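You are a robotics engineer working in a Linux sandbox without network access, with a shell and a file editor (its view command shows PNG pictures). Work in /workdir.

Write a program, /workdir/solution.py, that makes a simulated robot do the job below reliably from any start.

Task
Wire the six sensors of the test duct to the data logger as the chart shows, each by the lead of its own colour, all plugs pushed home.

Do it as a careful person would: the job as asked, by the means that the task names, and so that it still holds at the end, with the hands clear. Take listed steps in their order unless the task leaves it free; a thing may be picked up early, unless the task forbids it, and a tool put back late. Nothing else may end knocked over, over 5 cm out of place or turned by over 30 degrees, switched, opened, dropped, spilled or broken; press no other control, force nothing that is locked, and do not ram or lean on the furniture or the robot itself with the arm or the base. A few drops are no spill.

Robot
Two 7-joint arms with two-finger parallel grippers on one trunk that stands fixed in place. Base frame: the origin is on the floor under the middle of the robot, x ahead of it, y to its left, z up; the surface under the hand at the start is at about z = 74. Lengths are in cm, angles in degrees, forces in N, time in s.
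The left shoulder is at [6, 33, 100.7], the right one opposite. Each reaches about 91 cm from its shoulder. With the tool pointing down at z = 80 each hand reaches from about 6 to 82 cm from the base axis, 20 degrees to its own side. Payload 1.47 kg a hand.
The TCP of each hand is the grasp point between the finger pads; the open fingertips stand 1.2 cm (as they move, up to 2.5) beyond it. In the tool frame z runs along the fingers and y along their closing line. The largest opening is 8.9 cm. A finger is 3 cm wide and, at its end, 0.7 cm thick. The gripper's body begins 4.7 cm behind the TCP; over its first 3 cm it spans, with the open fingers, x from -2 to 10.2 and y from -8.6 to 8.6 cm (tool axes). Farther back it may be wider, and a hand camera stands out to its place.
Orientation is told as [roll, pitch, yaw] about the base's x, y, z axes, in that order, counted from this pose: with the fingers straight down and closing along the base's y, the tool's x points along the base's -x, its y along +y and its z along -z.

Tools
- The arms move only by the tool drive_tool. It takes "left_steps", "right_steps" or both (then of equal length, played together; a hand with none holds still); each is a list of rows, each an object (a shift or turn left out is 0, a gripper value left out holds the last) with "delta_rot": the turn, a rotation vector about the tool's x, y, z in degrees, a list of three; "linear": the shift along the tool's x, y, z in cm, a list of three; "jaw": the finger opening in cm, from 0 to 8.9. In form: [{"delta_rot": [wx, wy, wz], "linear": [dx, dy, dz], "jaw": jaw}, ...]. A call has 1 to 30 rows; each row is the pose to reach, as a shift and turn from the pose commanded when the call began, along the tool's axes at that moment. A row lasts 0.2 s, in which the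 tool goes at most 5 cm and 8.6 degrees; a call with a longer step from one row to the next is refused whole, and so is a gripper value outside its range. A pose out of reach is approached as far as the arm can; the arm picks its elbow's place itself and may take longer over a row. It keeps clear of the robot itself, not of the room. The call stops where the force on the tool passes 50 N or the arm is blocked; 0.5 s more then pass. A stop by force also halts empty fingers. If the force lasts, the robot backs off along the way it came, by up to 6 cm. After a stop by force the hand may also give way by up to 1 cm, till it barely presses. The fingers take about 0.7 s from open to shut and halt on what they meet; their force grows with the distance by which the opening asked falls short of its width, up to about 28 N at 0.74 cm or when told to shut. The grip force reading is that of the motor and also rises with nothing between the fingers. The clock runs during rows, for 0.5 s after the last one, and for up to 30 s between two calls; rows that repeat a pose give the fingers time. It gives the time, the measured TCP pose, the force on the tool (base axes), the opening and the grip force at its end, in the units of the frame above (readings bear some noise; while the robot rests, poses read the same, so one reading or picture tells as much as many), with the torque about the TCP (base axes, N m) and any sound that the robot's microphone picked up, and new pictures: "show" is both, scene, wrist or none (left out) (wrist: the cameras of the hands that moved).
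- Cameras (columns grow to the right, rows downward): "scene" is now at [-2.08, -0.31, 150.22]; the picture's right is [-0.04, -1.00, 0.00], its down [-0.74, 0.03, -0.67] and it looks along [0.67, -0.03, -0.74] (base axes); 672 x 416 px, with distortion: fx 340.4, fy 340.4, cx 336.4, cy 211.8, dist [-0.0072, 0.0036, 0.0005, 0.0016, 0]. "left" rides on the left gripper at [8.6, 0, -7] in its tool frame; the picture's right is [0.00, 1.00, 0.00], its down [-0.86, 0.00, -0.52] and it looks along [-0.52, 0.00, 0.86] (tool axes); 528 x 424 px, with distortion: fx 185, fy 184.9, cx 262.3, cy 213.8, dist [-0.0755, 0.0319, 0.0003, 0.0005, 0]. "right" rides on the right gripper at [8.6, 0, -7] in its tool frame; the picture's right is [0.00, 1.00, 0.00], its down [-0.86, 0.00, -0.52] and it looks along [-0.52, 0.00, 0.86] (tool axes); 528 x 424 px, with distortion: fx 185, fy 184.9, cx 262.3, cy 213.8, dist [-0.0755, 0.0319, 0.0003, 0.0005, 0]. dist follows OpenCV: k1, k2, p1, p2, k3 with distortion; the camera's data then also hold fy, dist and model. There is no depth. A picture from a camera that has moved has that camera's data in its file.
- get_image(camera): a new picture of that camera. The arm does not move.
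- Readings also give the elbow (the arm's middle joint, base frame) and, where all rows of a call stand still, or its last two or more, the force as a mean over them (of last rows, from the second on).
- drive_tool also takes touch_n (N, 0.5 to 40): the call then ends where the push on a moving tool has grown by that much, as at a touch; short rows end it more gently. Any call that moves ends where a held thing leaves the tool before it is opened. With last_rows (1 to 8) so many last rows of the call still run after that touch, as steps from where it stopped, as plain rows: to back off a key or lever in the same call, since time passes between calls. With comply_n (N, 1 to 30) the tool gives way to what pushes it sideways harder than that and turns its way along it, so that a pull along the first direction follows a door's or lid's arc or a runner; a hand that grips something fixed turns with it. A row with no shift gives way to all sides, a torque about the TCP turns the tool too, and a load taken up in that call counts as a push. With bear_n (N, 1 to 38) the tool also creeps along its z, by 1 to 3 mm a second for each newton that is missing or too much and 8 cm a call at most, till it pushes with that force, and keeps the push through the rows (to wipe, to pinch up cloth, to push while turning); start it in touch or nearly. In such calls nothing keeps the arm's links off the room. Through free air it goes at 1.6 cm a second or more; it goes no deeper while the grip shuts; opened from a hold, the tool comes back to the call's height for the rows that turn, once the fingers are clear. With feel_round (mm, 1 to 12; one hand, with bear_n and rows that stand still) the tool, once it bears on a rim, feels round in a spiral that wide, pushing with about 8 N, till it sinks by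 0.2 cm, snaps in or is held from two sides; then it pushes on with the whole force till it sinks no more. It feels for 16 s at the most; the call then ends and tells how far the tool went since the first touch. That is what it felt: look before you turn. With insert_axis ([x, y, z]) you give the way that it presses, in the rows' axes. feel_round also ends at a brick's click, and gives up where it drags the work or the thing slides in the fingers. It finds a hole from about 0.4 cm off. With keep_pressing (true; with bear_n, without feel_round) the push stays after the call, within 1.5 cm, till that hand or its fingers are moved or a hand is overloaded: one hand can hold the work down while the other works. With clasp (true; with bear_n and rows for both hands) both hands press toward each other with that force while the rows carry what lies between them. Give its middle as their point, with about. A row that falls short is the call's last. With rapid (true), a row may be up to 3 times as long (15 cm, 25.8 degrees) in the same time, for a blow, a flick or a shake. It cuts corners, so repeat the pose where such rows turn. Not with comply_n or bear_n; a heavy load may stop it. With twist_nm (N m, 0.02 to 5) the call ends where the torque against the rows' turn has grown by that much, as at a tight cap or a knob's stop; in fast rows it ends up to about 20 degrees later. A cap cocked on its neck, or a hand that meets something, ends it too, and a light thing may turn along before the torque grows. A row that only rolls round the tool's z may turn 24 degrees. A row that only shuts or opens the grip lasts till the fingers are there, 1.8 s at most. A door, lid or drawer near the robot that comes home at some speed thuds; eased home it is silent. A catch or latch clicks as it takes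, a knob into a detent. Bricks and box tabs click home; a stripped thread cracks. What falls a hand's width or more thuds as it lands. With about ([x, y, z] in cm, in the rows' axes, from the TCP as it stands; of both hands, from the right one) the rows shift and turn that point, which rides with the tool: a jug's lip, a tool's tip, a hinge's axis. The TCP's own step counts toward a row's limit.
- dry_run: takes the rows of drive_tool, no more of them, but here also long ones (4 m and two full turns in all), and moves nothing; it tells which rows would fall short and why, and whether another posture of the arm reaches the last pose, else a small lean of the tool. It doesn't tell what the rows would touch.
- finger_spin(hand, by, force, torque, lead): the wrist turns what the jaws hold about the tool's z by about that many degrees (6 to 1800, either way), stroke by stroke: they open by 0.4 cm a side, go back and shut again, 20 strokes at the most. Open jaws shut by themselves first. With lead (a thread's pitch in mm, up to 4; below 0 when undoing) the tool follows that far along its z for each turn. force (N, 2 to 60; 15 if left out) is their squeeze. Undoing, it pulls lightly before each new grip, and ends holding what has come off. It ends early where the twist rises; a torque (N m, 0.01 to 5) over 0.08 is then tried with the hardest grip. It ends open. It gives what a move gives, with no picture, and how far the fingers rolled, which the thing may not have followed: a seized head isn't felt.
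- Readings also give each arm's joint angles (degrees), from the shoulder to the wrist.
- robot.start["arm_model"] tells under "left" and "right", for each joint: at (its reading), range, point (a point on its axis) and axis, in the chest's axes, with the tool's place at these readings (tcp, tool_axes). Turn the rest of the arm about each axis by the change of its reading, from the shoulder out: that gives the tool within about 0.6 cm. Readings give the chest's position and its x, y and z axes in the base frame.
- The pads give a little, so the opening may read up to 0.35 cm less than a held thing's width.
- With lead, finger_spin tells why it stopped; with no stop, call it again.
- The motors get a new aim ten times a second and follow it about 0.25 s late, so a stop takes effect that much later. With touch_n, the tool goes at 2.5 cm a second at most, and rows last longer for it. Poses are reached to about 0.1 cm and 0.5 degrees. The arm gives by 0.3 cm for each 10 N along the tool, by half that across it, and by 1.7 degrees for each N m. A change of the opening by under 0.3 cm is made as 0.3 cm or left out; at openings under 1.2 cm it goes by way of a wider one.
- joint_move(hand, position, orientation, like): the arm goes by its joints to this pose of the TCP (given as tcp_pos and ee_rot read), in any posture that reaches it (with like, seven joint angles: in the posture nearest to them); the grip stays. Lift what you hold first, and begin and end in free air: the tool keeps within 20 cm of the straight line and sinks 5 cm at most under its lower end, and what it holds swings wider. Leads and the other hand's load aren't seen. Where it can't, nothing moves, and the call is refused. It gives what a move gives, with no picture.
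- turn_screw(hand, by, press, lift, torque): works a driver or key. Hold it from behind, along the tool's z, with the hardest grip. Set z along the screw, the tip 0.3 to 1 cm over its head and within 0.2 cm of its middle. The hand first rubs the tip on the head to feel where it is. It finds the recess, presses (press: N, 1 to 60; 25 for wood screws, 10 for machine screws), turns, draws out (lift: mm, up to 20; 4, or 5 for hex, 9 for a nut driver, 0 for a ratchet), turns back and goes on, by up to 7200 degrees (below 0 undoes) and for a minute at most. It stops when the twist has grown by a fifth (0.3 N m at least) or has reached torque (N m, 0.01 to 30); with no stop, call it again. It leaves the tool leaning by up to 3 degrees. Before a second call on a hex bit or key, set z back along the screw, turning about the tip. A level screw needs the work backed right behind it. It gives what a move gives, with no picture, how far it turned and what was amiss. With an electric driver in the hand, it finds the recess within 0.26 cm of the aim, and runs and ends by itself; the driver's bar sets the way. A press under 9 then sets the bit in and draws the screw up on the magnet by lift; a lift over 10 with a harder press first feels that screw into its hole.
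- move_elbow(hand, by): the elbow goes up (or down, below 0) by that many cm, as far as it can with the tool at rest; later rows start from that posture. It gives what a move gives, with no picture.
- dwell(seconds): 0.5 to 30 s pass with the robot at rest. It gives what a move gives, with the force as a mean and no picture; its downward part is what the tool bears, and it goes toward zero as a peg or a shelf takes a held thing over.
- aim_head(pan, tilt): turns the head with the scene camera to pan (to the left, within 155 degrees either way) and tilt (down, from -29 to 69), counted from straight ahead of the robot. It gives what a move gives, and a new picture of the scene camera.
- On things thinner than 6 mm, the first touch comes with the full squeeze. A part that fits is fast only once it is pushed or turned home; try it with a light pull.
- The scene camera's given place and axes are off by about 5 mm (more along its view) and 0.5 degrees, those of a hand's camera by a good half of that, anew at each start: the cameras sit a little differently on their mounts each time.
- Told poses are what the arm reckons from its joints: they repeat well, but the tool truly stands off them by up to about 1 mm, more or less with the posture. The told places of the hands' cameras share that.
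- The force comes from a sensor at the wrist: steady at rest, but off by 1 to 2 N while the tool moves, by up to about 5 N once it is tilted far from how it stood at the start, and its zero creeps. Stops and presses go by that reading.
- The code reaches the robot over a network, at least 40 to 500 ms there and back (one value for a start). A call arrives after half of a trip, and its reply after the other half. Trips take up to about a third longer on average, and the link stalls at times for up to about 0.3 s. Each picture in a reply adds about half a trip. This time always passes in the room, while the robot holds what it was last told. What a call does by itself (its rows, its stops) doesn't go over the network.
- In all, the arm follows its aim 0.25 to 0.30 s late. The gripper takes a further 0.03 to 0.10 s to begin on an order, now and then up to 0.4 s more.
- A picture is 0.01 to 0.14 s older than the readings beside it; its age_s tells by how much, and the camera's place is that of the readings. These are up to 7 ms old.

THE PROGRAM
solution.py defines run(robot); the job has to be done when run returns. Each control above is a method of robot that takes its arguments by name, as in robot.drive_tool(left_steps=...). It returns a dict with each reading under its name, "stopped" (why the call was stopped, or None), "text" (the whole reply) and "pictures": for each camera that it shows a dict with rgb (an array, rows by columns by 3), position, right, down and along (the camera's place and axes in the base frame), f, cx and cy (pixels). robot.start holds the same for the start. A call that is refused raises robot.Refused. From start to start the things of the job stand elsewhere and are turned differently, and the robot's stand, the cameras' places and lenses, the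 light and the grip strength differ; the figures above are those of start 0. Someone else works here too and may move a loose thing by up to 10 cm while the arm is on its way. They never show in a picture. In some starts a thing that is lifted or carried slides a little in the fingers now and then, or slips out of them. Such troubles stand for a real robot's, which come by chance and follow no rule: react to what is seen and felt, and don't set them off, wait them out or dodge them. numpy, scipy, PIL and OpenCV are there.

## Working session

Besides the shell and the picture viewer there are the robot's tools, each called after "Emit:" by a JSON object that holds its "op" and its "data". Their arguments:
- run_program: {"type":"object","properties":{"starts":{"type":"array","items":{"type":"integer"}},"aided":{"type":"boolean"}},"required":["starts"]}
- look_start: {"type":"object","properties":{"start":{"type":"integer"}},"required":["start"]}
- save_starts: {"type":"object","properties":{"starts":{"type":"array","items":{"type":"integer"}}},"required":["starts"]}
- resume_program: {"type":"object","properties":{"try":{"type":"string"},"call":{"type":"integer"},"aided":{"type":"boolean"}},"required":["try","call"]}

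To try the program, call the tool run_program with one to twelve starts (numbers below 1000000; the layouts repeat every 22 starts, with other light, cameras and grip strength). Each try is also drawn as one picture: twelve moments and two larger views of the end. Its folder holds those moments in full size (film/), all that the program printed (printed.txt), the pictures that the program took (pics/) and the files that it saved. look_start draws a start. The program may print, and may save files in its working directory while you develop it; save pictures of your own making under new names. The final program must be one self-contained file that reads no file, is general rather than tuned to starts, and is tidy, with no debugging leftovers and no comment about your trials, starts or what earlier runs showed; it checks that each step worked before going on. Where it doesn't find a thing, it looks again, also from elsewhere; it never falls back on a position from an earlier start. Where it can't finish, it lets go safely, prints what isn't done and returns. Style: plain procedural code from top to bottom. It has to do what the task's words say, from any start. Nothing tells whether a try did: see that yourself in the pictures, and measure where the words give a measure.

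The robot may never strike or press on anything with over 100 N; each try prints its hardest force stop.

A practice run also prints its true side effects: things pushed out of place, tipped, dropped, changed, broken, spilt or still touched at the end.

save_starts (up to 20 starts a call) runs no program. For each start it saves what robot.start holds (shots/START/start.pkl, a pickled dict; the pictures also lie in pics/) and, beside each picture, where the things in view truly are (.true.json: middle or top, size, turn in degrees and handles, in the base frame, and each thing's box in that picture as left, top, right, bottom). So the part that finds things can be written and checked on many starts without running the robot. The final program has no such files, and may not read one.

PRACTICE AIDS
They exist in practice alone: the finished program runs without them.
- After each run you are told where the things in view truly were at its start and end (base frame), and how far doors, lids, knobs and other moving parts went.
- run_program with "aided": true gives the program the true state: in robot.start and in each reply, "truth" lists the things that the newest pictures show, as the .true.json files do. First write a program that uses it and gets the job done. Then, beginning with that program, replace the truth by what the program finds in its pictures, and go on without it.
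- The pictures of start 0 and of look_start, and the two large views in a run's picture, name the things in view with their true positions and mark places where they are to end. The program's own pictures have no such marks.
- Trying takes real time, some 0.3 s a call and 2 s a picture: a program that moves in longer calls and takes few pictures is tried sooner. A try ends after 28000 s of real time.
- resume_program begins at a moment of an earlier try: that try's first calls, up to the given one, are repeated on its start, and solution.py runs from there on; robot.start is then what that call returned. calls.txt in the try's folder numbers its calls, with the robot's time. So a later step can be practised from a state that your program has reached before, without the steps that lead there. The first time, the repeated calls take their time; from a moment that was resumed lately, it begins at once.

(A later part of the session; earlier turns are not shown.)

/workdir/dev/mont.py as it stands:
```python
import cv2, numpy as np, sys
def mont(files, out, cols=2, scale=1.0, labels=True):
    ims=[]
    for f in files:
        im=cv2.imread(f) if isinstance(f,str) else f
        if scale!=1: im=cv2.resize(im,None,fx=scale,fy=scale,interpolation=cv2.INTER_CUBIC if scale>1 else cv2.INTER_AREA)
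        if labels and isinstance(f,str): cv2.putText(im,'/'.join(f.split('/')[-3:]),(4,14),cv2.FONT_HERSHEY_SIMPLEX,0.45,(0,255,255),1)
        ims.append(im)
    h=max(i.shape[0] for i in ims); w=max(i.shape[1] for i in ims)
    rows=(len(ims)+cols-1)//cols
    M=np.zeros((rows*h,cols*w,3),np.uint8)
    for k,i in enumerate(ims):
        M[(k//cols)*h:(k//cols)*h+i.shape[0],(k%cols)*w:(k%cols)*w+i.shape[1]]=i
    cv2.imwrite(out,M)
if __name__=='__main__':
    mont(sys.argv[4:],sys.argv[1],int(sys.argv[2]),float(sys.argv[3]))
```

View /tmp/a.png

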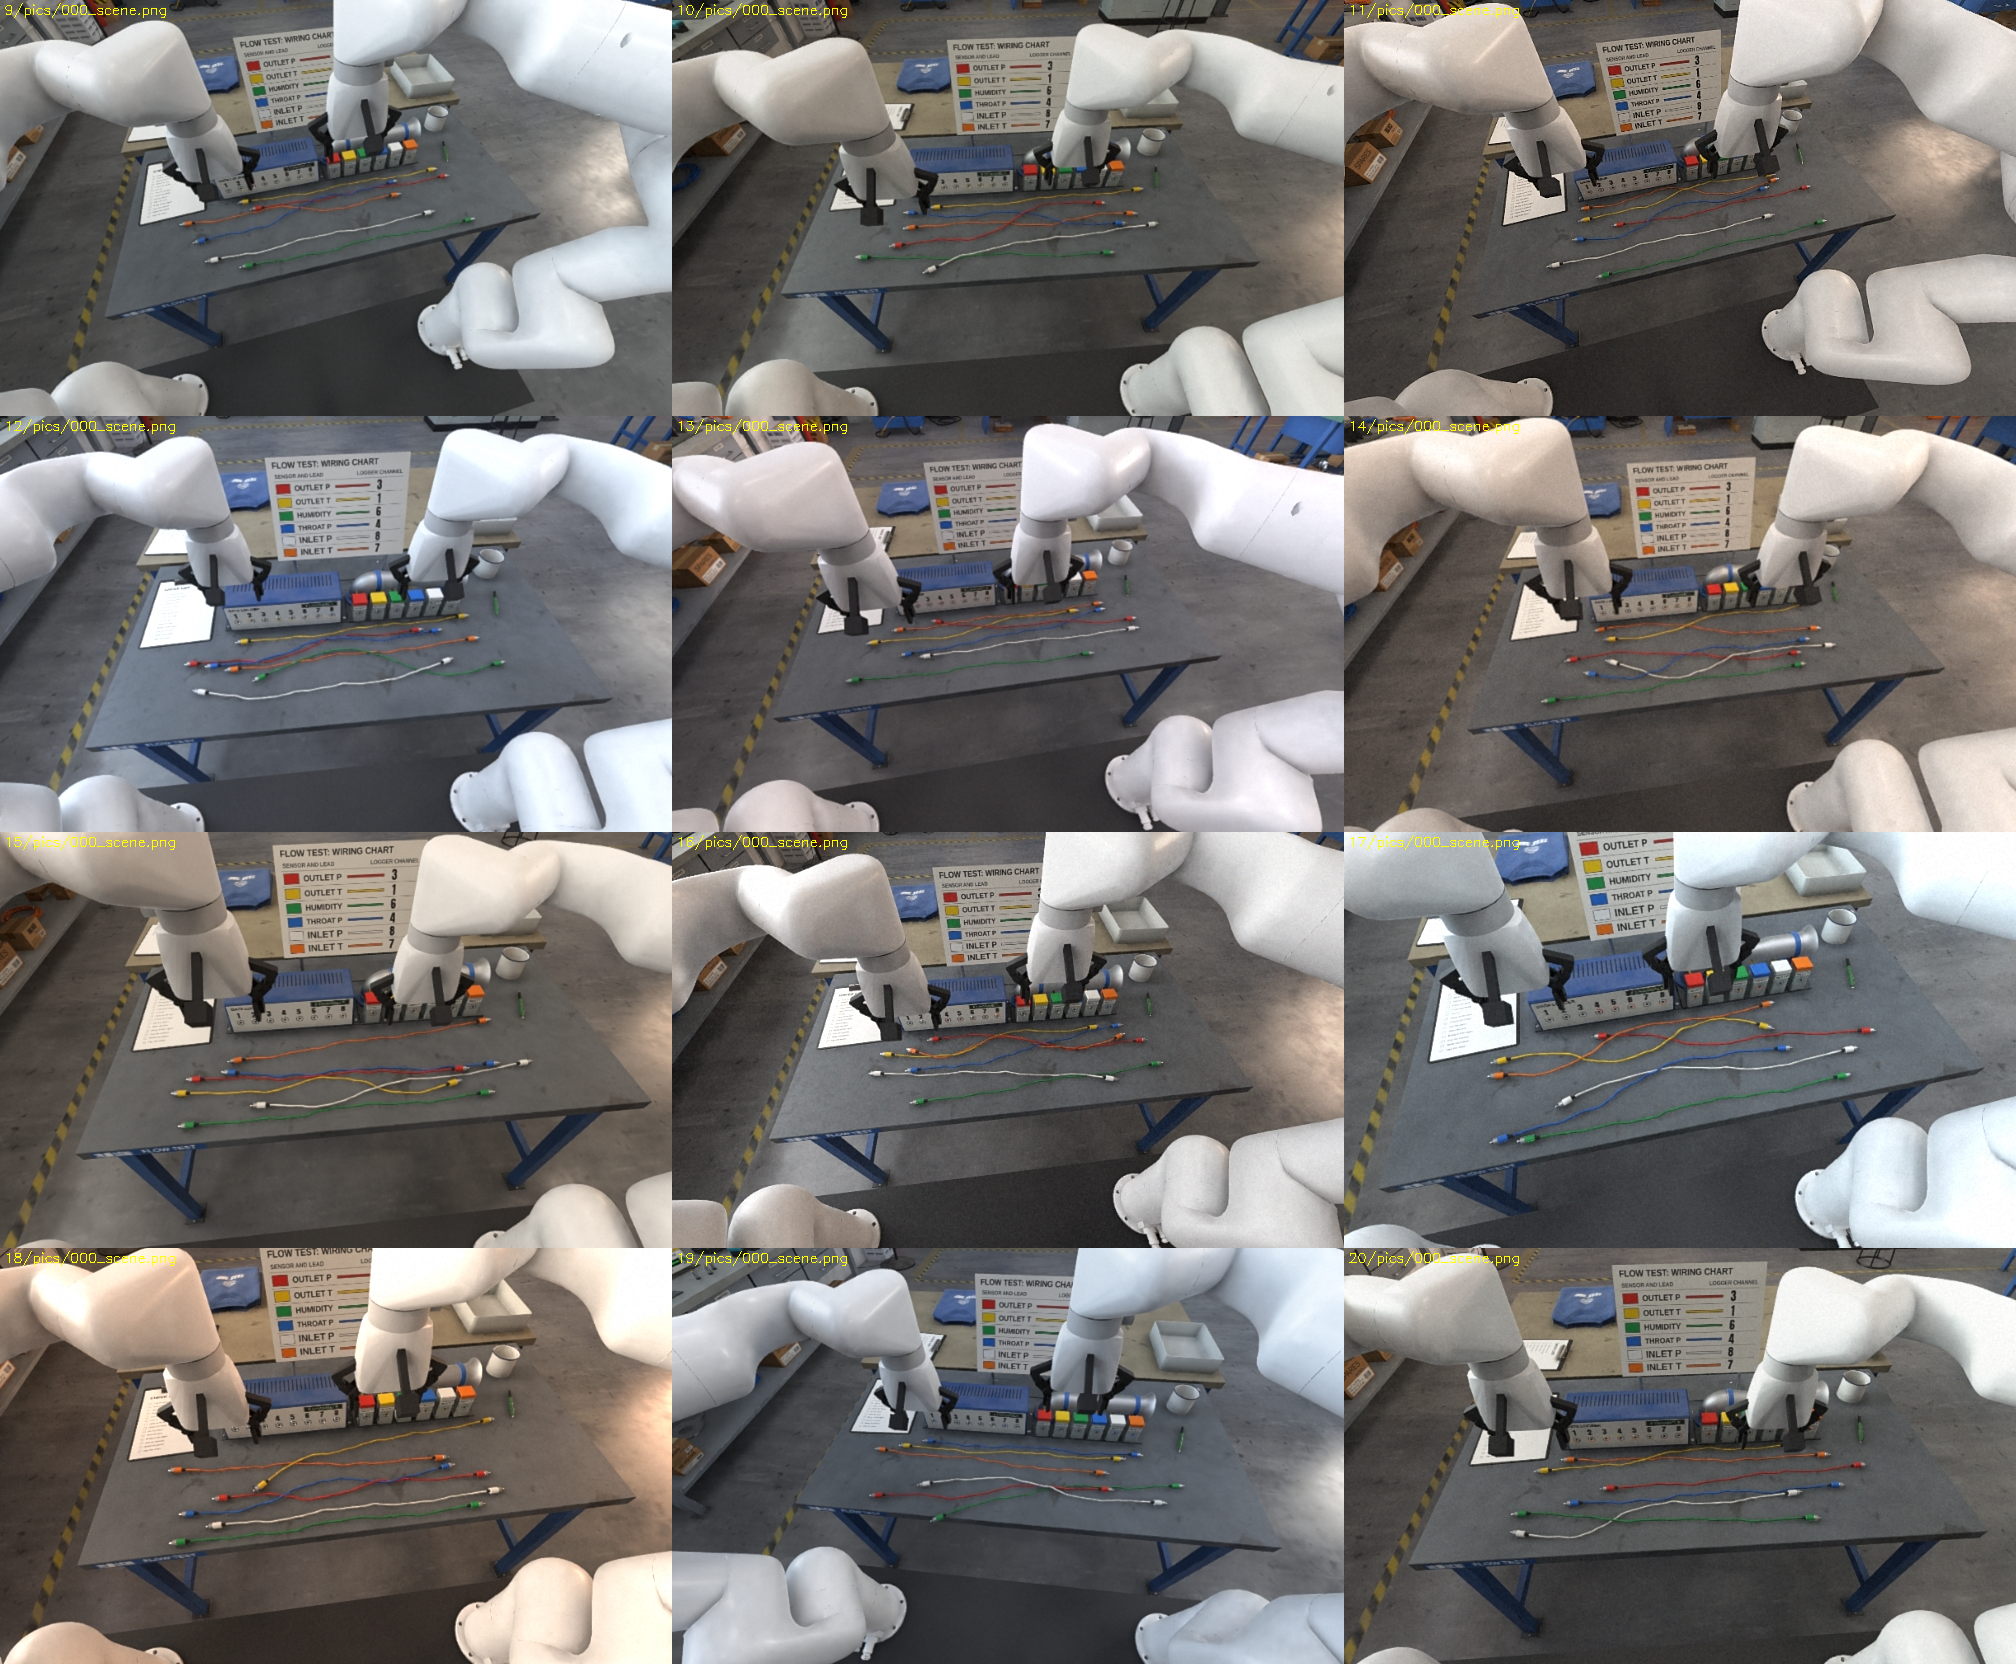

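View /tmp/b.png

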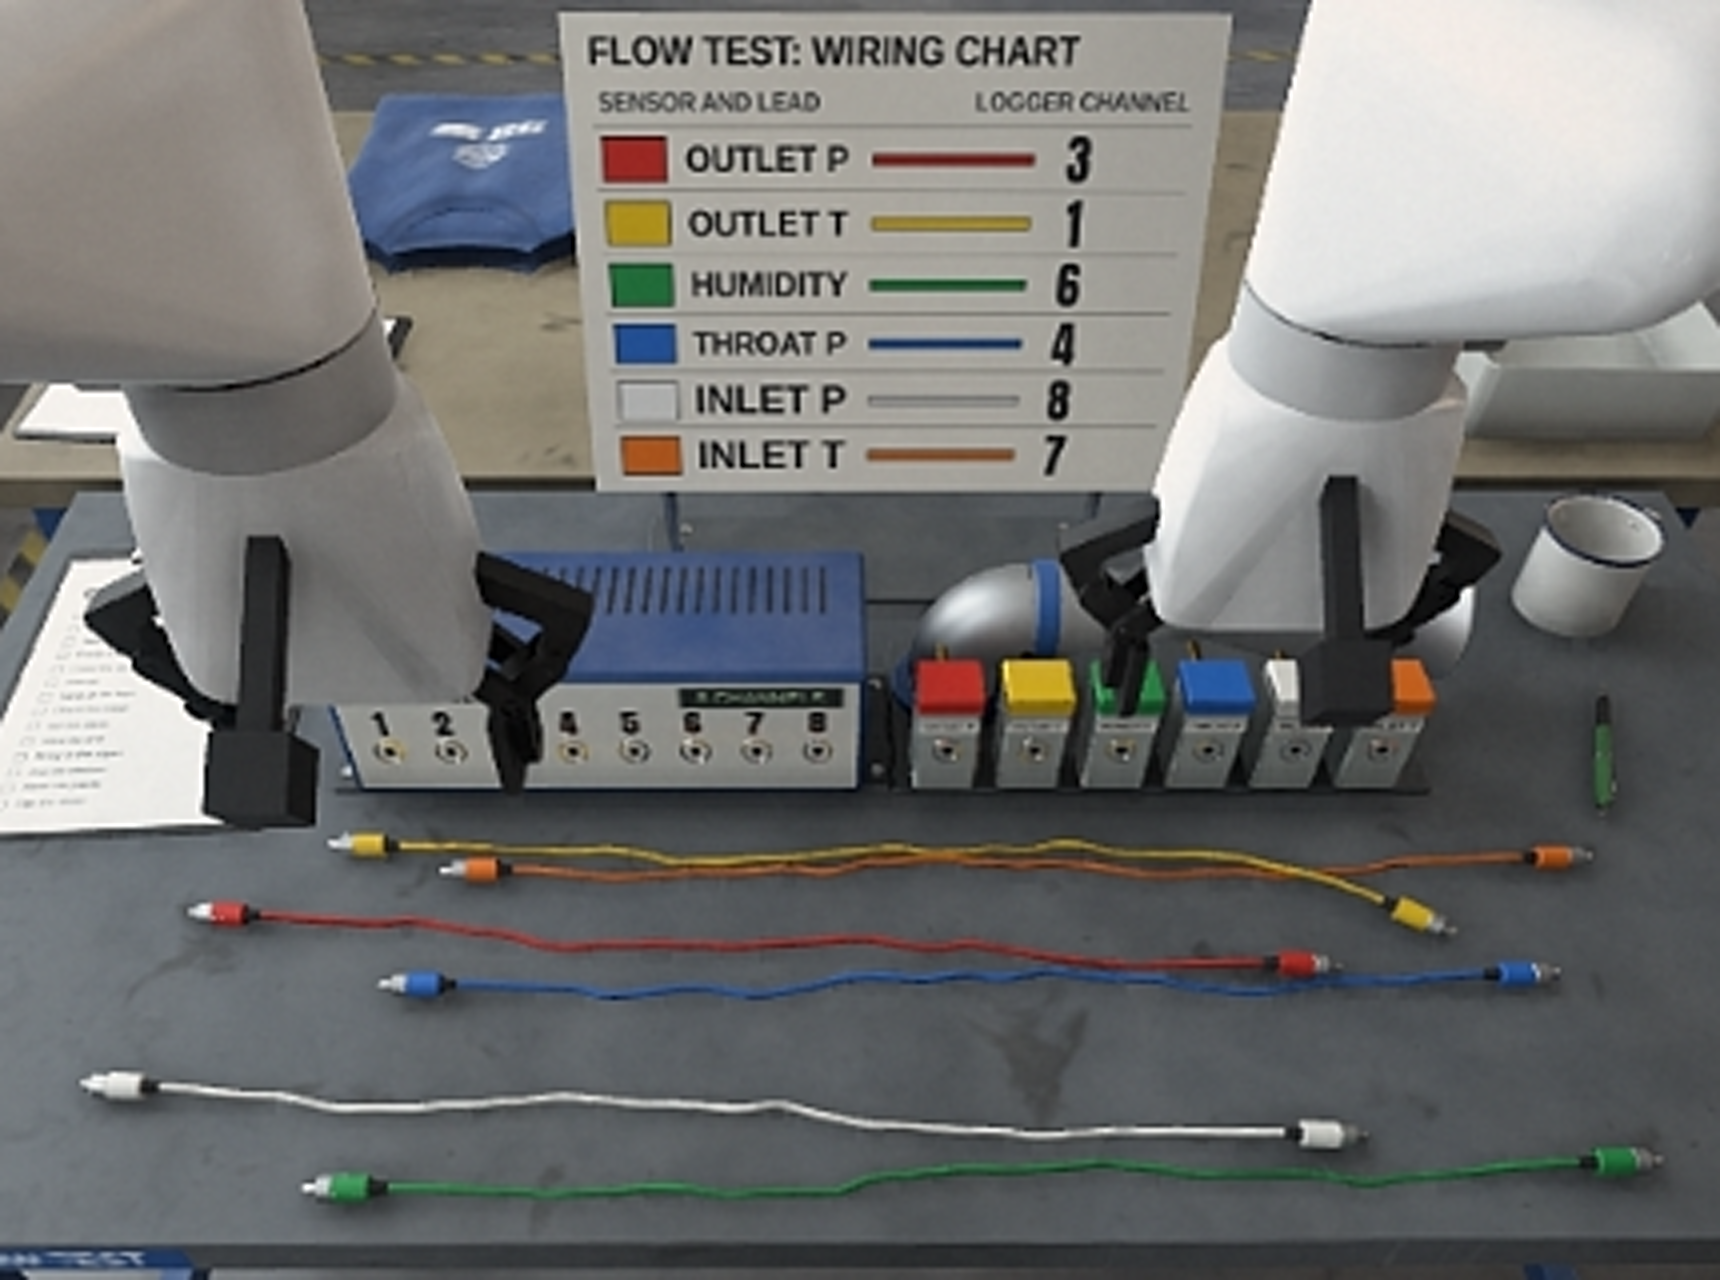

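```bash
cd /workdir; python3 - <<'E'
import json,pickle,numpy as np
for s in range(24):
    T=json.load(open(f'shots/{s}/pics/000_scene.true.json'))['things']
    st=pickle.load(open(f'shots/{s}/start.pkl','rb'))
    P=np.array([t['centre'] for t in T if 'plug' in t['name']])
    yaw=[int(t['yaw']) for t in T if 'plug' in t['name']]
    sc=st['pictures']['scene']
    print(s,'x',P[:,0].min(),P[:,0].max(),'|y|',abs(P[:,1]).min(),abs(P[:,1]).max(),'z',P[:,2].min(),P[:,2].max(),'cam',sc['position'],sc['f'],st['head pan, tilt'],st['chest position'], st['pictures']['left']['f'], st['pictures']['left']['rgb'].shape, sc['rgb'].shape)
    print('    ',yaw, st['left_tcp_pos'],st['right_tcp_pos'], st['left_ee_rot'])
E
```

```text
0 x 41.7 66.5 |y| 22.9 50.5 z 74.7 74.7 cam [ -2.08  -0.31 150.22] 340.4 [-2.1, 48.0] [0.0, -0.0, 100.71] 185.0 (424, 528, 3) (416, 672, 3)
     [-4, 180, 178, -3, 0, -178, -174, 18, -3, -4] [35.53, 16.43, 109.92] [36.57, -13.96, 110.75] [0.0, 0.1, 0.1]
1 x 35.1 60.8 |y| 25.9 47.1 z 74.7 74.7 cam [-2.3000e+00 -9.0000e-02  1.4989e+02] 353.7 [-0.7, 50.4] [-0.01, -0.0, 100.68] 185.0 (424, 528, 3) (416, 672, 3)
     [177, -4, -2, 154, -179, 1, 0, -120, -3, 177] [35.51, 16.37, 110.6] [42.6, -18.05, 107.66] [0.0, 0.1, 0.0]
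2 x 39.9 68.5 |y| 28.3 44.5 z 74.7 74.7 cam [ -2.33  -0.7  149.89] 314.3 [-5.1, 50.3] [-0.0, 0.0, 100.7] 185.0 (424, 528, 3) (416, 672, 3)
     [-177, 3, 10, -178, 178, -2, -2, -175, 157, 4] [36.09, 15.15, 114.34] [36.84, -13.16, 112.76] [0.0, -0.2, -0.4]
3 x 44.4 67.8 |y| 24.4 46.9 z 74.7 74.7 cam [ -2.11   0.25 150.18] 294.5 [1.8, 48.3] [0.02, -0.0, 100.71] 185.0 (424, 528, 3) (416, 672, 3)
     [6, 172, -176, 4, -11, 178, 17, 174, 161, 2] [40.51, 22.35, 105.5] [38.43, -7.63, 112.71] [0.0, 0.0, 0.0]
4 x 41.1 67.6 |y| 25.0 45.3 z 74.7 74.7 cam [ -2.2    0.61 150.07] 277.8 [4.3, 49.1] [0.0, 0.0, 100.69] 185.0 (424, 528, 3) (416, 672, 3)
     [-175, 0, -173, 38, 7, -173, 14, -179, 0, -174] [39.88, 23.5, 108.98] [38.31, -8.18, 107.18] [0.0, 0.0, -0.1]
5 x 40.1 67.3 |y| 20.2 49.9 z 74.7 74.8 cam [ -2.11  -0.19 150.18] 347.1 [-1.4, 48.2] [-0.01, 0.02, 100.69] 185.0 (424, 528, 3) (416, 672, 3)
     [173, 174, 180, 0, -175, 4, 168, -1, -2, -133] [33.06, 21.05, 115.04] [36.53, -14.12, 108.53] [0.0, 0.0, 0.0]
6 x 31.7 59.7 |y| 25.7 46.9 z 74.7 74.7 cam [ -2.93  -0.81 149.15] 342.9 [-6.3, 55.9] [-0.0, -0.0, 100.7] 185.0 (424, 528, 3) (416, 672, 3)
     [173, -9, -178, 1, -178, 1, -172, 6, 172, -14] [41.22, 26.85, 110.89] [45.9, -6.8, 114.83] [0.0, 0.0, 0.1]
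7 x 44.1 66.8 |y| 8.3 63.0 z 74.7 74.7 cam [ -2.14  -1.12 150.25] 271.3 [-7.9, 47.7] [-0.02, -0.0, 100.71] 185.0 (424, 528, 3) (416, 672, 3)
     [-3, -178, 9, -169, 177, -3, 3, 2, -3, 177] [43.11, 16.88, 106.36] [41.98, -19.54, 106.29] [0.0, 0.0, 0.0]
8 x 35.7 61.6 |y| 17.0 54.3 z 74.7 74.7 cam [-2.300e+00 -1.100e-01  1.499e+02] 289.2 [-0.8, 50.3] [0.0, -0.0, 100.69] 185.0 (424, 528, 3) (416, 672, 3)
     [-1, -177, -3, 177, 178, -2, 4, -174, -1, 179] [40.84, 21.66, 104.66] [42.62, -18.02, 104.69] [-0.1, 0.0, 0.0]
9 x 35.3 62.7 |y| 11.4 60.1 z 74.7 74.7 cam [ -2.87  -1.87 149.45] 268.0 [-14.3, 53.6] [-0.01, 0.0, 100.69] 185.0 (424, 528, 3) (416, 672, 3)
     [178, -2, 178, -2, 179, -2, 5, -170, 0, 180] [37.6, 10.91, 109.12] [35.92, -15.59, 114.35] [0.0, 0.0, 0.0]
10 x 41.0 68.5 |y| 19.0 53.5 z 74.7 74.7 cam [ -2.26  -0.6  149.99] 293.5 [-4.3, 49.6] [0.0, 0.0, 100.72] 185.0 (424, 528, 3) (416, 672, 3)
     [6, 171, -177, 3, -2, -3, 172, -4, 24, -173] [35.22, 17.11, 109.34] [42.78, -17.71, 107.68] [0.0, 0.0, 0.0]
11 x 34.4 60.6 |y| 6.6 65.0 z 74.7 74.7 cam [ -2.84  -1.96 149.52] 262.8 [-14.9, 53.0] [0.01, -0.01, 100.69] 185.0 (424, 528, 3) (416, 672, 3)
     [177, 0, 3, 174, -179, 1, 169, 5, 1, -179] [37.77, 10.35, 111.81] [32.15, -22.37, 113.59] [0.0, 0.0, 0.0]
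12 x 39.7 59.6 |y| 17.6 53.1 z 74.7 74.7 cam [ -2.45  -0.74 149.74] 300.7 [-5.5, 51.4] [0.01, -0.01, 100.7] 185.0 (424, 528, 3) (416, 672, 3)
     [-178, 2, -177, 3, -154, 9, -178, 4, -14, -158] [43.43, 16.09, 106.91] [40.15, -22.98, 107.56] [0.0, 0.0, 0.0]
13 x 44.0 65.9 |y| 14.3 56.3 z 74.7 74.7 cam [ -2.4   -1.24 149.9 ] 277.0 [-9.0, 50.3] [0.0, -0.0, 100.69] 185.0 (424, 528, 3) (416, 672, 3)
     [161, -1, -177, -2, 179, -1, -172, 9, 3, -180] [35.26, 16.93, 111.15] [36.99, -12.76, 111.46] [0.0, 0.0, -0.2]
14 x 42.2 69.3 |y| 12.0 59.2 z 74.7 74.7 cam [ -2.22  -1.17 150.14] 294.5 [-8.3, 48.5] [-0.03, -0.01, 100.71] 185.0 (424, 528, 3) (416, 672, 3)
     [-173, 0, 178, 5, -178, 1, -19, -177, -25, 174] [38.03, 9.3, 112.6] [38.04, -26.31, 110.54] [-0.1, 0.0, -0.1]
15 x 41.3 56.3 |y| 13.9 58.4 z 74.7 74.7 cam [ -2.18  -0.86 150.14] 346.5 [-6.1, 48.5] [-0.01, 0.01, 100.71] 185.0 (424, 528, 3) (416, 672, 3)
     [177, -2, -172, -167, -178, 1, -9, 178, 176, 5] [37.32, 11.64, 113.78] [41.93, -19.53, 106.08] [-0.1, 0.0, 0.0]
16 x 38.1 61.1 |y| 17.4 53.7 z 74.7 74.7 cam [ -2.45  -0.89 149.75] 287.8 [-6.5, 51.3] [-0.01, -0.0, 100.72] 185.0 (424, 528, 3) (416, 672, 3)
     [3, 179, 170, 2, 4, -176, 2, -175, -7, 169] [36.68, 13.77, 108.96] [36.81, -13.38, 113.76] [0.0, 0.0, 0.0]
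17 x 31.1 55.8 |y| 7.8 62.0 z 74.7 74.7 cam [ -2.9   -1.47 149.31] 355.1 [-11.4, 54.7] [0.02, -0.01, 100.69] 185.0 (424, 528, 3) (416, 672, 3)
     [175, -11, 4, 146, -179, 0, 9, 173, -158, 0] [36.82, 13.42, 109.81] [36.91, -13.03, 109.11] [0.1, -0.1, -0.1]
18 x 34.5 63.1 |y| 13.0 57.3 z 74.7 74.7 cam [ -2.61  -0.94 149.56] 331.0 [-7.1, 52.8] [-0.0, 0.0, 100.7] 185.0 (424, 528, 3) (416, 672, 3)
     [0, -180, 38, -173, -179, 0, 177, 8, 1, -179] [37.16, 12.25, 106.92] [36.52, -14.24, 111.8] [-0.4, 0.2, 0.2]
19 x 31.1 60.3 |y| 24.7 46.4 z 74.5 74.7 cam [ -2.59   0.8  149.55] 286.0 [6.0, 52.8] [0.01, -0.02, 100.7] 185.0 (424, 528, 3) (416, 672, 3)
     [-171, 1, -179, 1, 22, -173, 0, -6, 17, -179] [39.75, 23.7, 106.1] [38.47, -7.19, 114.06] [0.0, 0.1, 0.0]
20 x 43.1 68.8 |y| 15.1 56.3 z 74.7 74.7 cam [ -2.12  -0.49 150.18] 349.3 [-3.5, 48.3] [-0.01, 0.0, 100.71] 185.0 (424, 528, 3) (416, 672, 3)
     [-177, 3, 5, -176, -179, -4, 0, -1, -12, -176] [41.14, 21.22, 108.06] [41.8, -19.69, 105.46] [0.0, 0.0, 0.0]
21 x 45.0 69.1 |y| 26.5 46.2 z 74.7 74.7 cam [-1.9800e+00  1.0000e-01  1.5038e+02] 269.5 [0.7, 46.9] [0.0, 0.01, 100.7] 185.0 (424, 528, 3) (416, 672, 3)
     [-2, -173, 23, -176, 176, 9, -170, 3, -174, 6] [40.67, 30.52, 105.33] [44.24, -13.74, 105.28] [0.0, 0.0, 0.0]
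22 x 41.7 66.5 |y| 22.9 50.4 z 74.7 74.7 cam [ -2.25  -0.73 150.02] 330.0 [-5.2, 49.4] [0.01, -0.02, 100.69] 185.0 (424, 528, 3) (416, 672, 3)
     [-4, 180, 178, -3, 0, -178, -174, 18, -3, -4] [35.02, 17.59, 110.14] [37.74, -10.29, 111.23] [0.0, 0.1, 0.4]
23 x 35.1 60.8 |y| 25.9 47.1 z 74.7 74.7 cam [-2.370e+00  3.000e-02  1.498e+02] 285.6 [0.2, 51.0] [-0.01, -0.0, 100.72] 185.0 (424, 528, 3) (416, 672, 3)
     [177, -4, -2, 154, -179, 1, 0, -120, -3, 177] [36.67, 13.61, 113.65] [36.13, -15.19, 114.44] [0.0, 0.0, 0.0]
```

```bash
cd /workdir; cat > dev/base0.py <<'E'
import numpy as np, cv2, pickle
from scipy.spatial.transform import Rotation as Rot
DOWN = np.diag([-1.0, 1.0, -1.0])
def frame(yaw, pitch=0.0, roll=0.0):
    return Rot.from_euler('xyz', [roll, pitch, yaw], degrees=True).as_matrix() @ DOWN
S = {}
def pose(h):
    r = S['last']
    e = r[h + '_ee_rot']
    return np.array(r[h + '_tcp_pos'], float), frame(e[2], e[1], e[0])
def rows_to(h, p, R, n, jaw=None):
    p0, R0 = pose(h)
    d = R0.T @ (np.array(p, float) - p0)
    w = Rot.from_matrix(R0.T @ R).as_rotvec(degrees=True)
    rows = []
    for k in range(1, n + 1):
        row = {'linear': list(map(float, d * k / n)), 'delta_rot': list(map(float, w * k / n))}
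        if jaw is not None: row['jaw'] = jaw
        rows.append(row)
    return rows
def go(robot, targets, step=4.0, turn=8.0, jaw=None, **kw):
    n = 1
    for h, (p, R) in targets.items():
        p0, R0 = pose(h)
        n = max(n, int(np.ceil(np.linalg.norm(np.array(p) - p0) / step)), int(np.ceil(np.degrees(Rot.from_matrix(R0.T @ R).magnitude()) / turn)))
    n = min(n, 30)
    args = {h + '_steps': rows_to(h, p, R, n, jaw) for h, (p, R) in targets.items()}
    r = robot.drive_tool(**args, **kw)
    S['last'] = r
    for h, (p, R) in targets.items():
        print(h, 'to', np.round(p, 2), 'at', r[h + '_tcp_pos'], r[h + '_ee_rot'], 'F', r[h + '_ft_force'], 'w', r[h + '_gripper_width'], 'j', r[h + '_joint angles'], 'stop', r['stopped'], 't', r['time'])
    return r
E
cat dev/base0.py > solution.py; cat >> solution.py <<'E'
def run(robot):
    S['last'] = robot.start
    r = go(robot, {'left': ([35, 52, 105], frame(60)), 'right': ([35, -52, 105], frame(-60))}, show='scene')
    print(r['text'])
    r = go(robot, {'left': ([48, 30, 95], frame(90)), 'right': ([48, -36, 95], frame(-90))}, show='both')
    r = go(robot, {'left': ([51.4, 27, 82], frame(90)), 'right': ([43.5, -34, 82], frame(-90))}, show='both')
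    r = go(robot, {'left': ([51.4, 27, 78], frame(90)), 'right': ([43.5, -34, 78], frame(-90))}, show='wrist')
    r = go(robot, {'left': ([50, 17, 90], frame(0)), 'right': ([50, -20, 90], frame(0))}, show='wrist')
    r = go(robot, {'left': ([58, 17, 84], frame(0, -20)), 'right': ([58, -20, 84], frame(0, -20))}, show='wrist')
    r = go(robot, {'left': ([63, 17, 81], frame(0, -10)), 'right': ([63, -20, 81], frame(0, -10))}, jaw=1.5, show='both')
    r = go(robot, {'left': ([63, 10, 81], frame(0, 0)), 'right': ([63, -25, 81], frame(0, 0))}, jaw=1.5, show='both')
    r = go(robot, {'left': ([60, 15, 100], frame(0, -45)), 'right': ([60, -25, 100], frame(0, -45))}, jaw=1.5, show='both')
    print(r['text'])
E
```

```text
(no output)
```

Emit:
{"op": "run_program", "data": {"starts": [0], "aided": true}}

```text
start 0: the program ran to its end; ended at 19 s after 9 calls; force stops 0; side effects: none; picture: runs/003_start0/film.png
truly, at the start (base frame, cm): red lead middle [46.0, 1.2, 74.4]; red plug middle [49.2, 36.8, 74.7], turned -4.0 degrees; red plug middle [43.5, -34.4, 74.7], turned 180.0 degrees; yellow lead middle [64.9, -3.9, 74.3]; yellow plug middle [66.5, 32.6, 74.7], turned 178.0 degrees; yellow plug middle [63.3, -40.5, 74.7], turned -3.0 degrees; green lead middle [44.6, -13.7, 74.3]; green plug middle [41.7, 22.9, 74.7], turned 0.0 degrees; green plug middle [47.7, -50.5, 74.7], turned -178.0 degrees; blue lead middle [47.9, -0.8, 74.4]; blue plug middle [41.9, 34.1, 74.7], turned -174.0 degrees; blue plug middle [54.9, -35.4, 74.7], turned 18.0 degrees; white lead middle [50.2, -9.2, 74.3]; white plug middle [51.4, 27.2, 74.7], turned -3.0 degrees; white plug middle [49.0, -45.5, 74.7], turned -4.0 degrees; orange lead middle [57.2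, -5.2, 74.3]
truly, at the end (base frame, cm): red lead middle [46.0, 1.2, 74.4]; red plug middle [49.2, 36.8, 74.7], turned -4.0 degrees; red plug middle [43.5, -34.4, 74.7], turned 180.0 degrees; yellow lead middle [64.9, -3.9, 74.3]; yellow plug middle [66.5, 32.6, 74.7], turned 178.0 degrees; yellow plug middle [63.3, -40.5, 74.7], turned -3.0 degrees; green lead middle [44.6, -13.7, 74.3]; green plug middle [41.7, 22.9, 74.7], turned 0.0 degrees; green plug middle [47.7, -50.5, 74.7], turned -178.0 degrees; blue lead middle [47.9, -0.8, 74.4]; blue plug middle [41.9, 34.1, 74.7], turned -174.0 degrees; blue plug middle [54.9, -35.4, 74.7], turned 18.0 degrees; white lead middle [50.2, -9.2, 74.3]; white plug middle [51.4, 27.2, 74.7], turned -3.0 degrees; white plug middle [49.0, -45.5, 74.7], turned -4.0 degrees; orange lead middle [57.2, -5.2, 74.3]
0.2, -89.8] F [0.0, 0.2, 0.0] w 8.88 j [37.2, 5.2, -37.8, 148.6, 7.4, 27.5, -97.3] stop None t 8.8
left to [50 17 90] at [49.98, 17.12, 89.87] [0.0, -0.2, 0.3] F [-0.1, -0.2, 0.1] w 8.88 j [41.6, 4.5, -22.1, 123.9, 2.0, 51.8, -161.4] stop None t 12.7
right to [ 50 -20  90] at [50.13, -19.96, 89.91] [-0.1, 0.0, -0.3] F [-0.2, 0.0, 0.1] w 8.88 j [41.5, 3.2, -25.3, 125.3, 1.6, 51.8, -164.4] stop None t 12.7
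left to [58 17 84] at [57.91, 16.92, 84.05] [-0.2, -19.5, 0.0] F [-0.3, -0.6, 0.4] w 8.88 j [44.3, 16.4, -25.9, 128.4, 1.6, 18.4, -161.0] stop None t 13.9
right to [ 58 -20  84] at [58.0, -19.98, 84.05] [-0.4, -19.7, 0.0] F [0.2, -0.2, 0.4] w 8.88 j [45.4, 15.6, -29.9, 130.2, 4.8, 17.5, -166.5] stop None t 13.9
left to [63 17 81] at [63.03, 17.01, 80.97] [0.2, -10.3, -0.1] F [-0.2, 0.4, 0.3] w 1.48 j [30.9, 29.6, -15.6, 108.6, 7.9, 33.1, -168.4] stop None t 15.5
right to [ 63 -20  81] at [62.95, -19.96, 80.97] [0.6, -10.1, 0.2] F [-0.1, 0.2, 0.2] w 1.48 j [25.4, 27.9, -12.7, 110.9, 7.5, 32.1, -171.7] stop None t 15.5
left to [63 10 81] at [63.04, 10.02, 81.02] [0.2, -0.1, 0.0] F [0.4, 0.1, 0.1] w 1.48 j [31.6, 38.4, -12.1, 90.0, 9.2, 52.5, -163.5] stop None t 16.7
right to [ 63 -25  81] at [62.97, -25.0, 81.01] [0.0, -0.2, 0.0] F [0.3, 0.6, 0.0] w 1.48 j [15.8, 31.0, -8.9, 102.1, 6.1, 47.1, -176.0] stop None t 16.7
left to [ 60  15 100] at [60.0, 15.09, 100.01] [-0.8, -44.9, 0.6] F [0.4, 0.0, 0.3] w 1.48 j [48.4, -2.2, -30.7, 129.4, -56.7, 15.4, -111.9] stop None t 18.7
right to [ 60 -25 100] at [60.09, -24.85, 100.05] [-0.4, -45.0, 0.2] F [-0.4, -0.4, 0.5] w 1.48 j [18.2, -6.2, -13.3, 136.6, -46.7, 6.5, -131.2] stop None t 18.7
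time: 18.7
left_tcp_pos: [60.0, 15.09, 100.01]
left_ee_rot: [-0.8, -44.9, 0.6]
left_ft_force: [0.4, 0.0, 0.3]
left_wrist_torque: [-0.02, 0.08, 0.01]
left_gripper_width: 1.48
left_grip_force: 0.1
left_joint angles: [48.4, -2.2, -30.7, 129.4, -56.7, 15.4, -111.9]
left_elbow: [10.3, 32.2, 130.11]
right_tcp_pos: [60.09, -24.85, 100.05]
right_ee_rot: [-0.4, -45.0, 0.2]
right_ft_force: [-0.4, -0.4, 0.5]
right_wrist_torque: [0.03, 0.0, 0.03]
right_gripper_width: 1.48
right_grip_force: 0.1
right_joint angles: [18.2, -6.2, -13.3, 136.6, -46.7, 6.5, -131.2]
right_elbow: [8.2, -33.6, 130.4]
left joints allow a turn about the tool's z of: [60.0, -280.0]
right joints allow a turn about the tool's z of: [360.0, -50.0]
chest position: [0.0, -0.0, 100.71]
chest axes: [[1.0, 0.0, 0.0], [0.0, 1.0, 0.0], [0.0, 0.0, 1.0]]
head pan, tilt: [-2.1, 48.0]
```

```bash
cd /workdir; ls runs/003_start0 runs/003_start0/pics; cat runs/003_start0/calls.txt | cut -c1-200; grep -E "^(left|right) to" runs/003_start0/printed.txt | head -8; python3 dev/mont.py /tmp/a.png 3 1.2 $(ls runs/003_start0/pics/00[2-7]_left.png)
```

```text
runs/003_start0:
calls.txt
film
film.png
pics
printed.txt
solution.py

runs/003_start0/pics:
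000_left.json
000_left.png
000_right.json
000_right.png
000_scene.json
000_scene.png
001_scene.json
001_scene.png
002_left.json
002_left.png
002_right.json
002_right.png
002_scene.json
002_scene.png
003_left.json
003_left.png
003_right.json
003_right.png
003_scene.json
003_scene.png
004_left.json
004_left.png
004_right.json
004_right.png
005_left.json
005_left.png
005_right.json
005_right.png
007_left.json
007_left.png
007_right.json
007_right.png
008_left.json
008_left.png
008_right.json
008_right.png
008_scene.json
008_scene.png
009_left.json
009_left.png
009_right.json
009_right.png
009_scene.json
009_scene.png
010_left.json
010_left.png
010_right.json
010_right.png
010_scene.json
010_scene.png
1 3.4 s drive_tool
2 5.5 s drive_tool
3 7.0 s drive_tool
4 8.8 s drive_tool
5 12.7 s drive_tool
6 13.9 s drive_tool
7 15.5 s drive_tool
8 16.7 s drive_tool
9 18.7 s drive_tool
left to [ 35  52 105] at [35.05, 51.88, 104.97] [0.1, -0.2, 60.1] F [-0.1, 0.3, 0.0] w 8.88 j [31.9, -43.1, -46.0, 126.3, -29.7, 87.2, -123.4] stop None t 3.4
right to [ 35 -52 105] at [34.99, -51.98, 104.98] [0.1, 0.1, -60.0] F [-0.2, 0.2, 0.2] w 8.88 j [27.6, -40.5, -44.1, 126.5, -26.8, 85.5, -126.6] stop None t 3.4
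left to [48 30 95] at [48.02, 29.88, 95.05] [0.0, 0.3, 89.8] F [-0.6, 0.4, 0.2] w 8.88 j [43.8, -10.4, -37.9, 128.6, -7.1, 59.8, -80.3] stop None t 5.5
right to [ 48 -36  95] at [48.07, -36.0, 94.91] [-0.1, -0.3, -89.8] F [-0.7, -0.1, -0.2] w 8.88 j [36.9, -10.2, -39.1, 128.4, -7.8, 59.8, -87.9] stop None t 5.5
left to [51.4 27.  82. ] at [51.44, 27.14, 82.1] [0.1, 0.2, 90.0] F [0.2, 0.2, 0.0] w 8.88 j [45.6, 13.8, -38.6, 129.9, 13.6, 40.1, -92.7] stop None t 7.0
right to [ 43.5 -34.   82. ] at [43.45, -34.0, 82.07] [0.2, 0.2, -90.2] F [0.4, 0.2, 0.3] w 8.88 j [37.1, -3.8, -39.0, 147.8, -3.9, 35.0, -88.5] stop None t 7.0
left to [51.4 27.  78. ] at [51.36, 26.99, 78.02] [-0.1, -0.3, 89.9] F [-0.4, -0.1, 0.0] w 8.88 j [42.7, 19.7, -34.4, 130.8, 19.2, 34.2, -96.3] stop None t 8.8
right to [ 43.5 -34.   78. ] at [43.48, -34.0, 77.96] [0.0, 0.2, -89.8] F [0.0, 0.2, 0.0] w 8.88 j [37.2, 5.2, -37.8, 148.6, 7.4, 27.5, -97.3] stop None t 8.8
```

View /tmp/a.png

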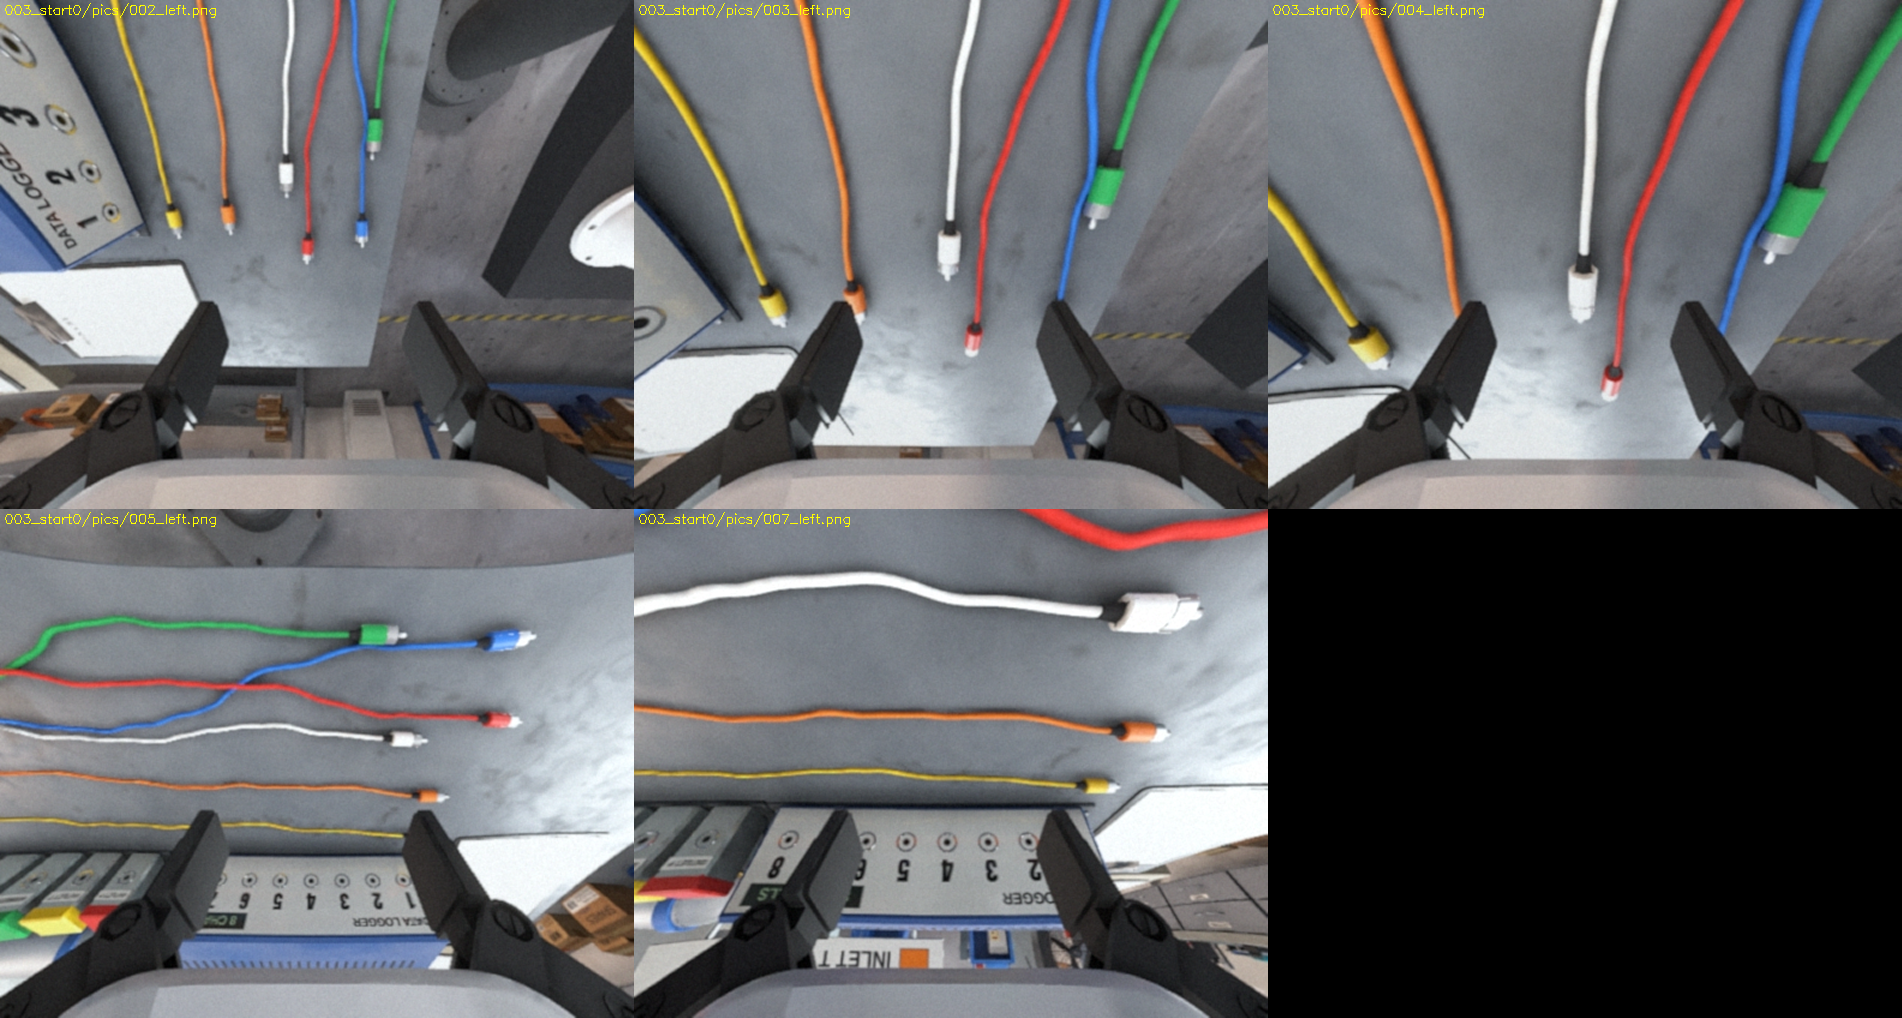

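```bash
cd /workdir; python3 - <<'E'
import cv2,sys
sys.path.insert(0,'dev')
from mont import mont
d='runs/003_start0/pics/'
def c(f,x,y,w=110,h=90,s=5): 
    im=cv2.imread(d+f)[max(0,y-h//2):y+h//2,max(0,x-w//2):x+w//2]; return cv2.resize(im,None,fx=s,fy=s,interpolation=cv2.INTER_CUBIC)
mont([c('004_left.png',440,175),c('007_left.png',435,88),c('004_left.png',262,240),c('002_left.png',50,70,110,130,3.4),c('004_left.png',80,285),c('008_left.png',262,230)],'/tmp/a.png',3)
mont([d+'008_left.png',d+'008_right.png',d+'009_left.png',d+'009_right.png',d+'010_left.png',d+'010_right.png'],'/tmp/b.png',3,1.1)
E
```

```text
(no output)
```

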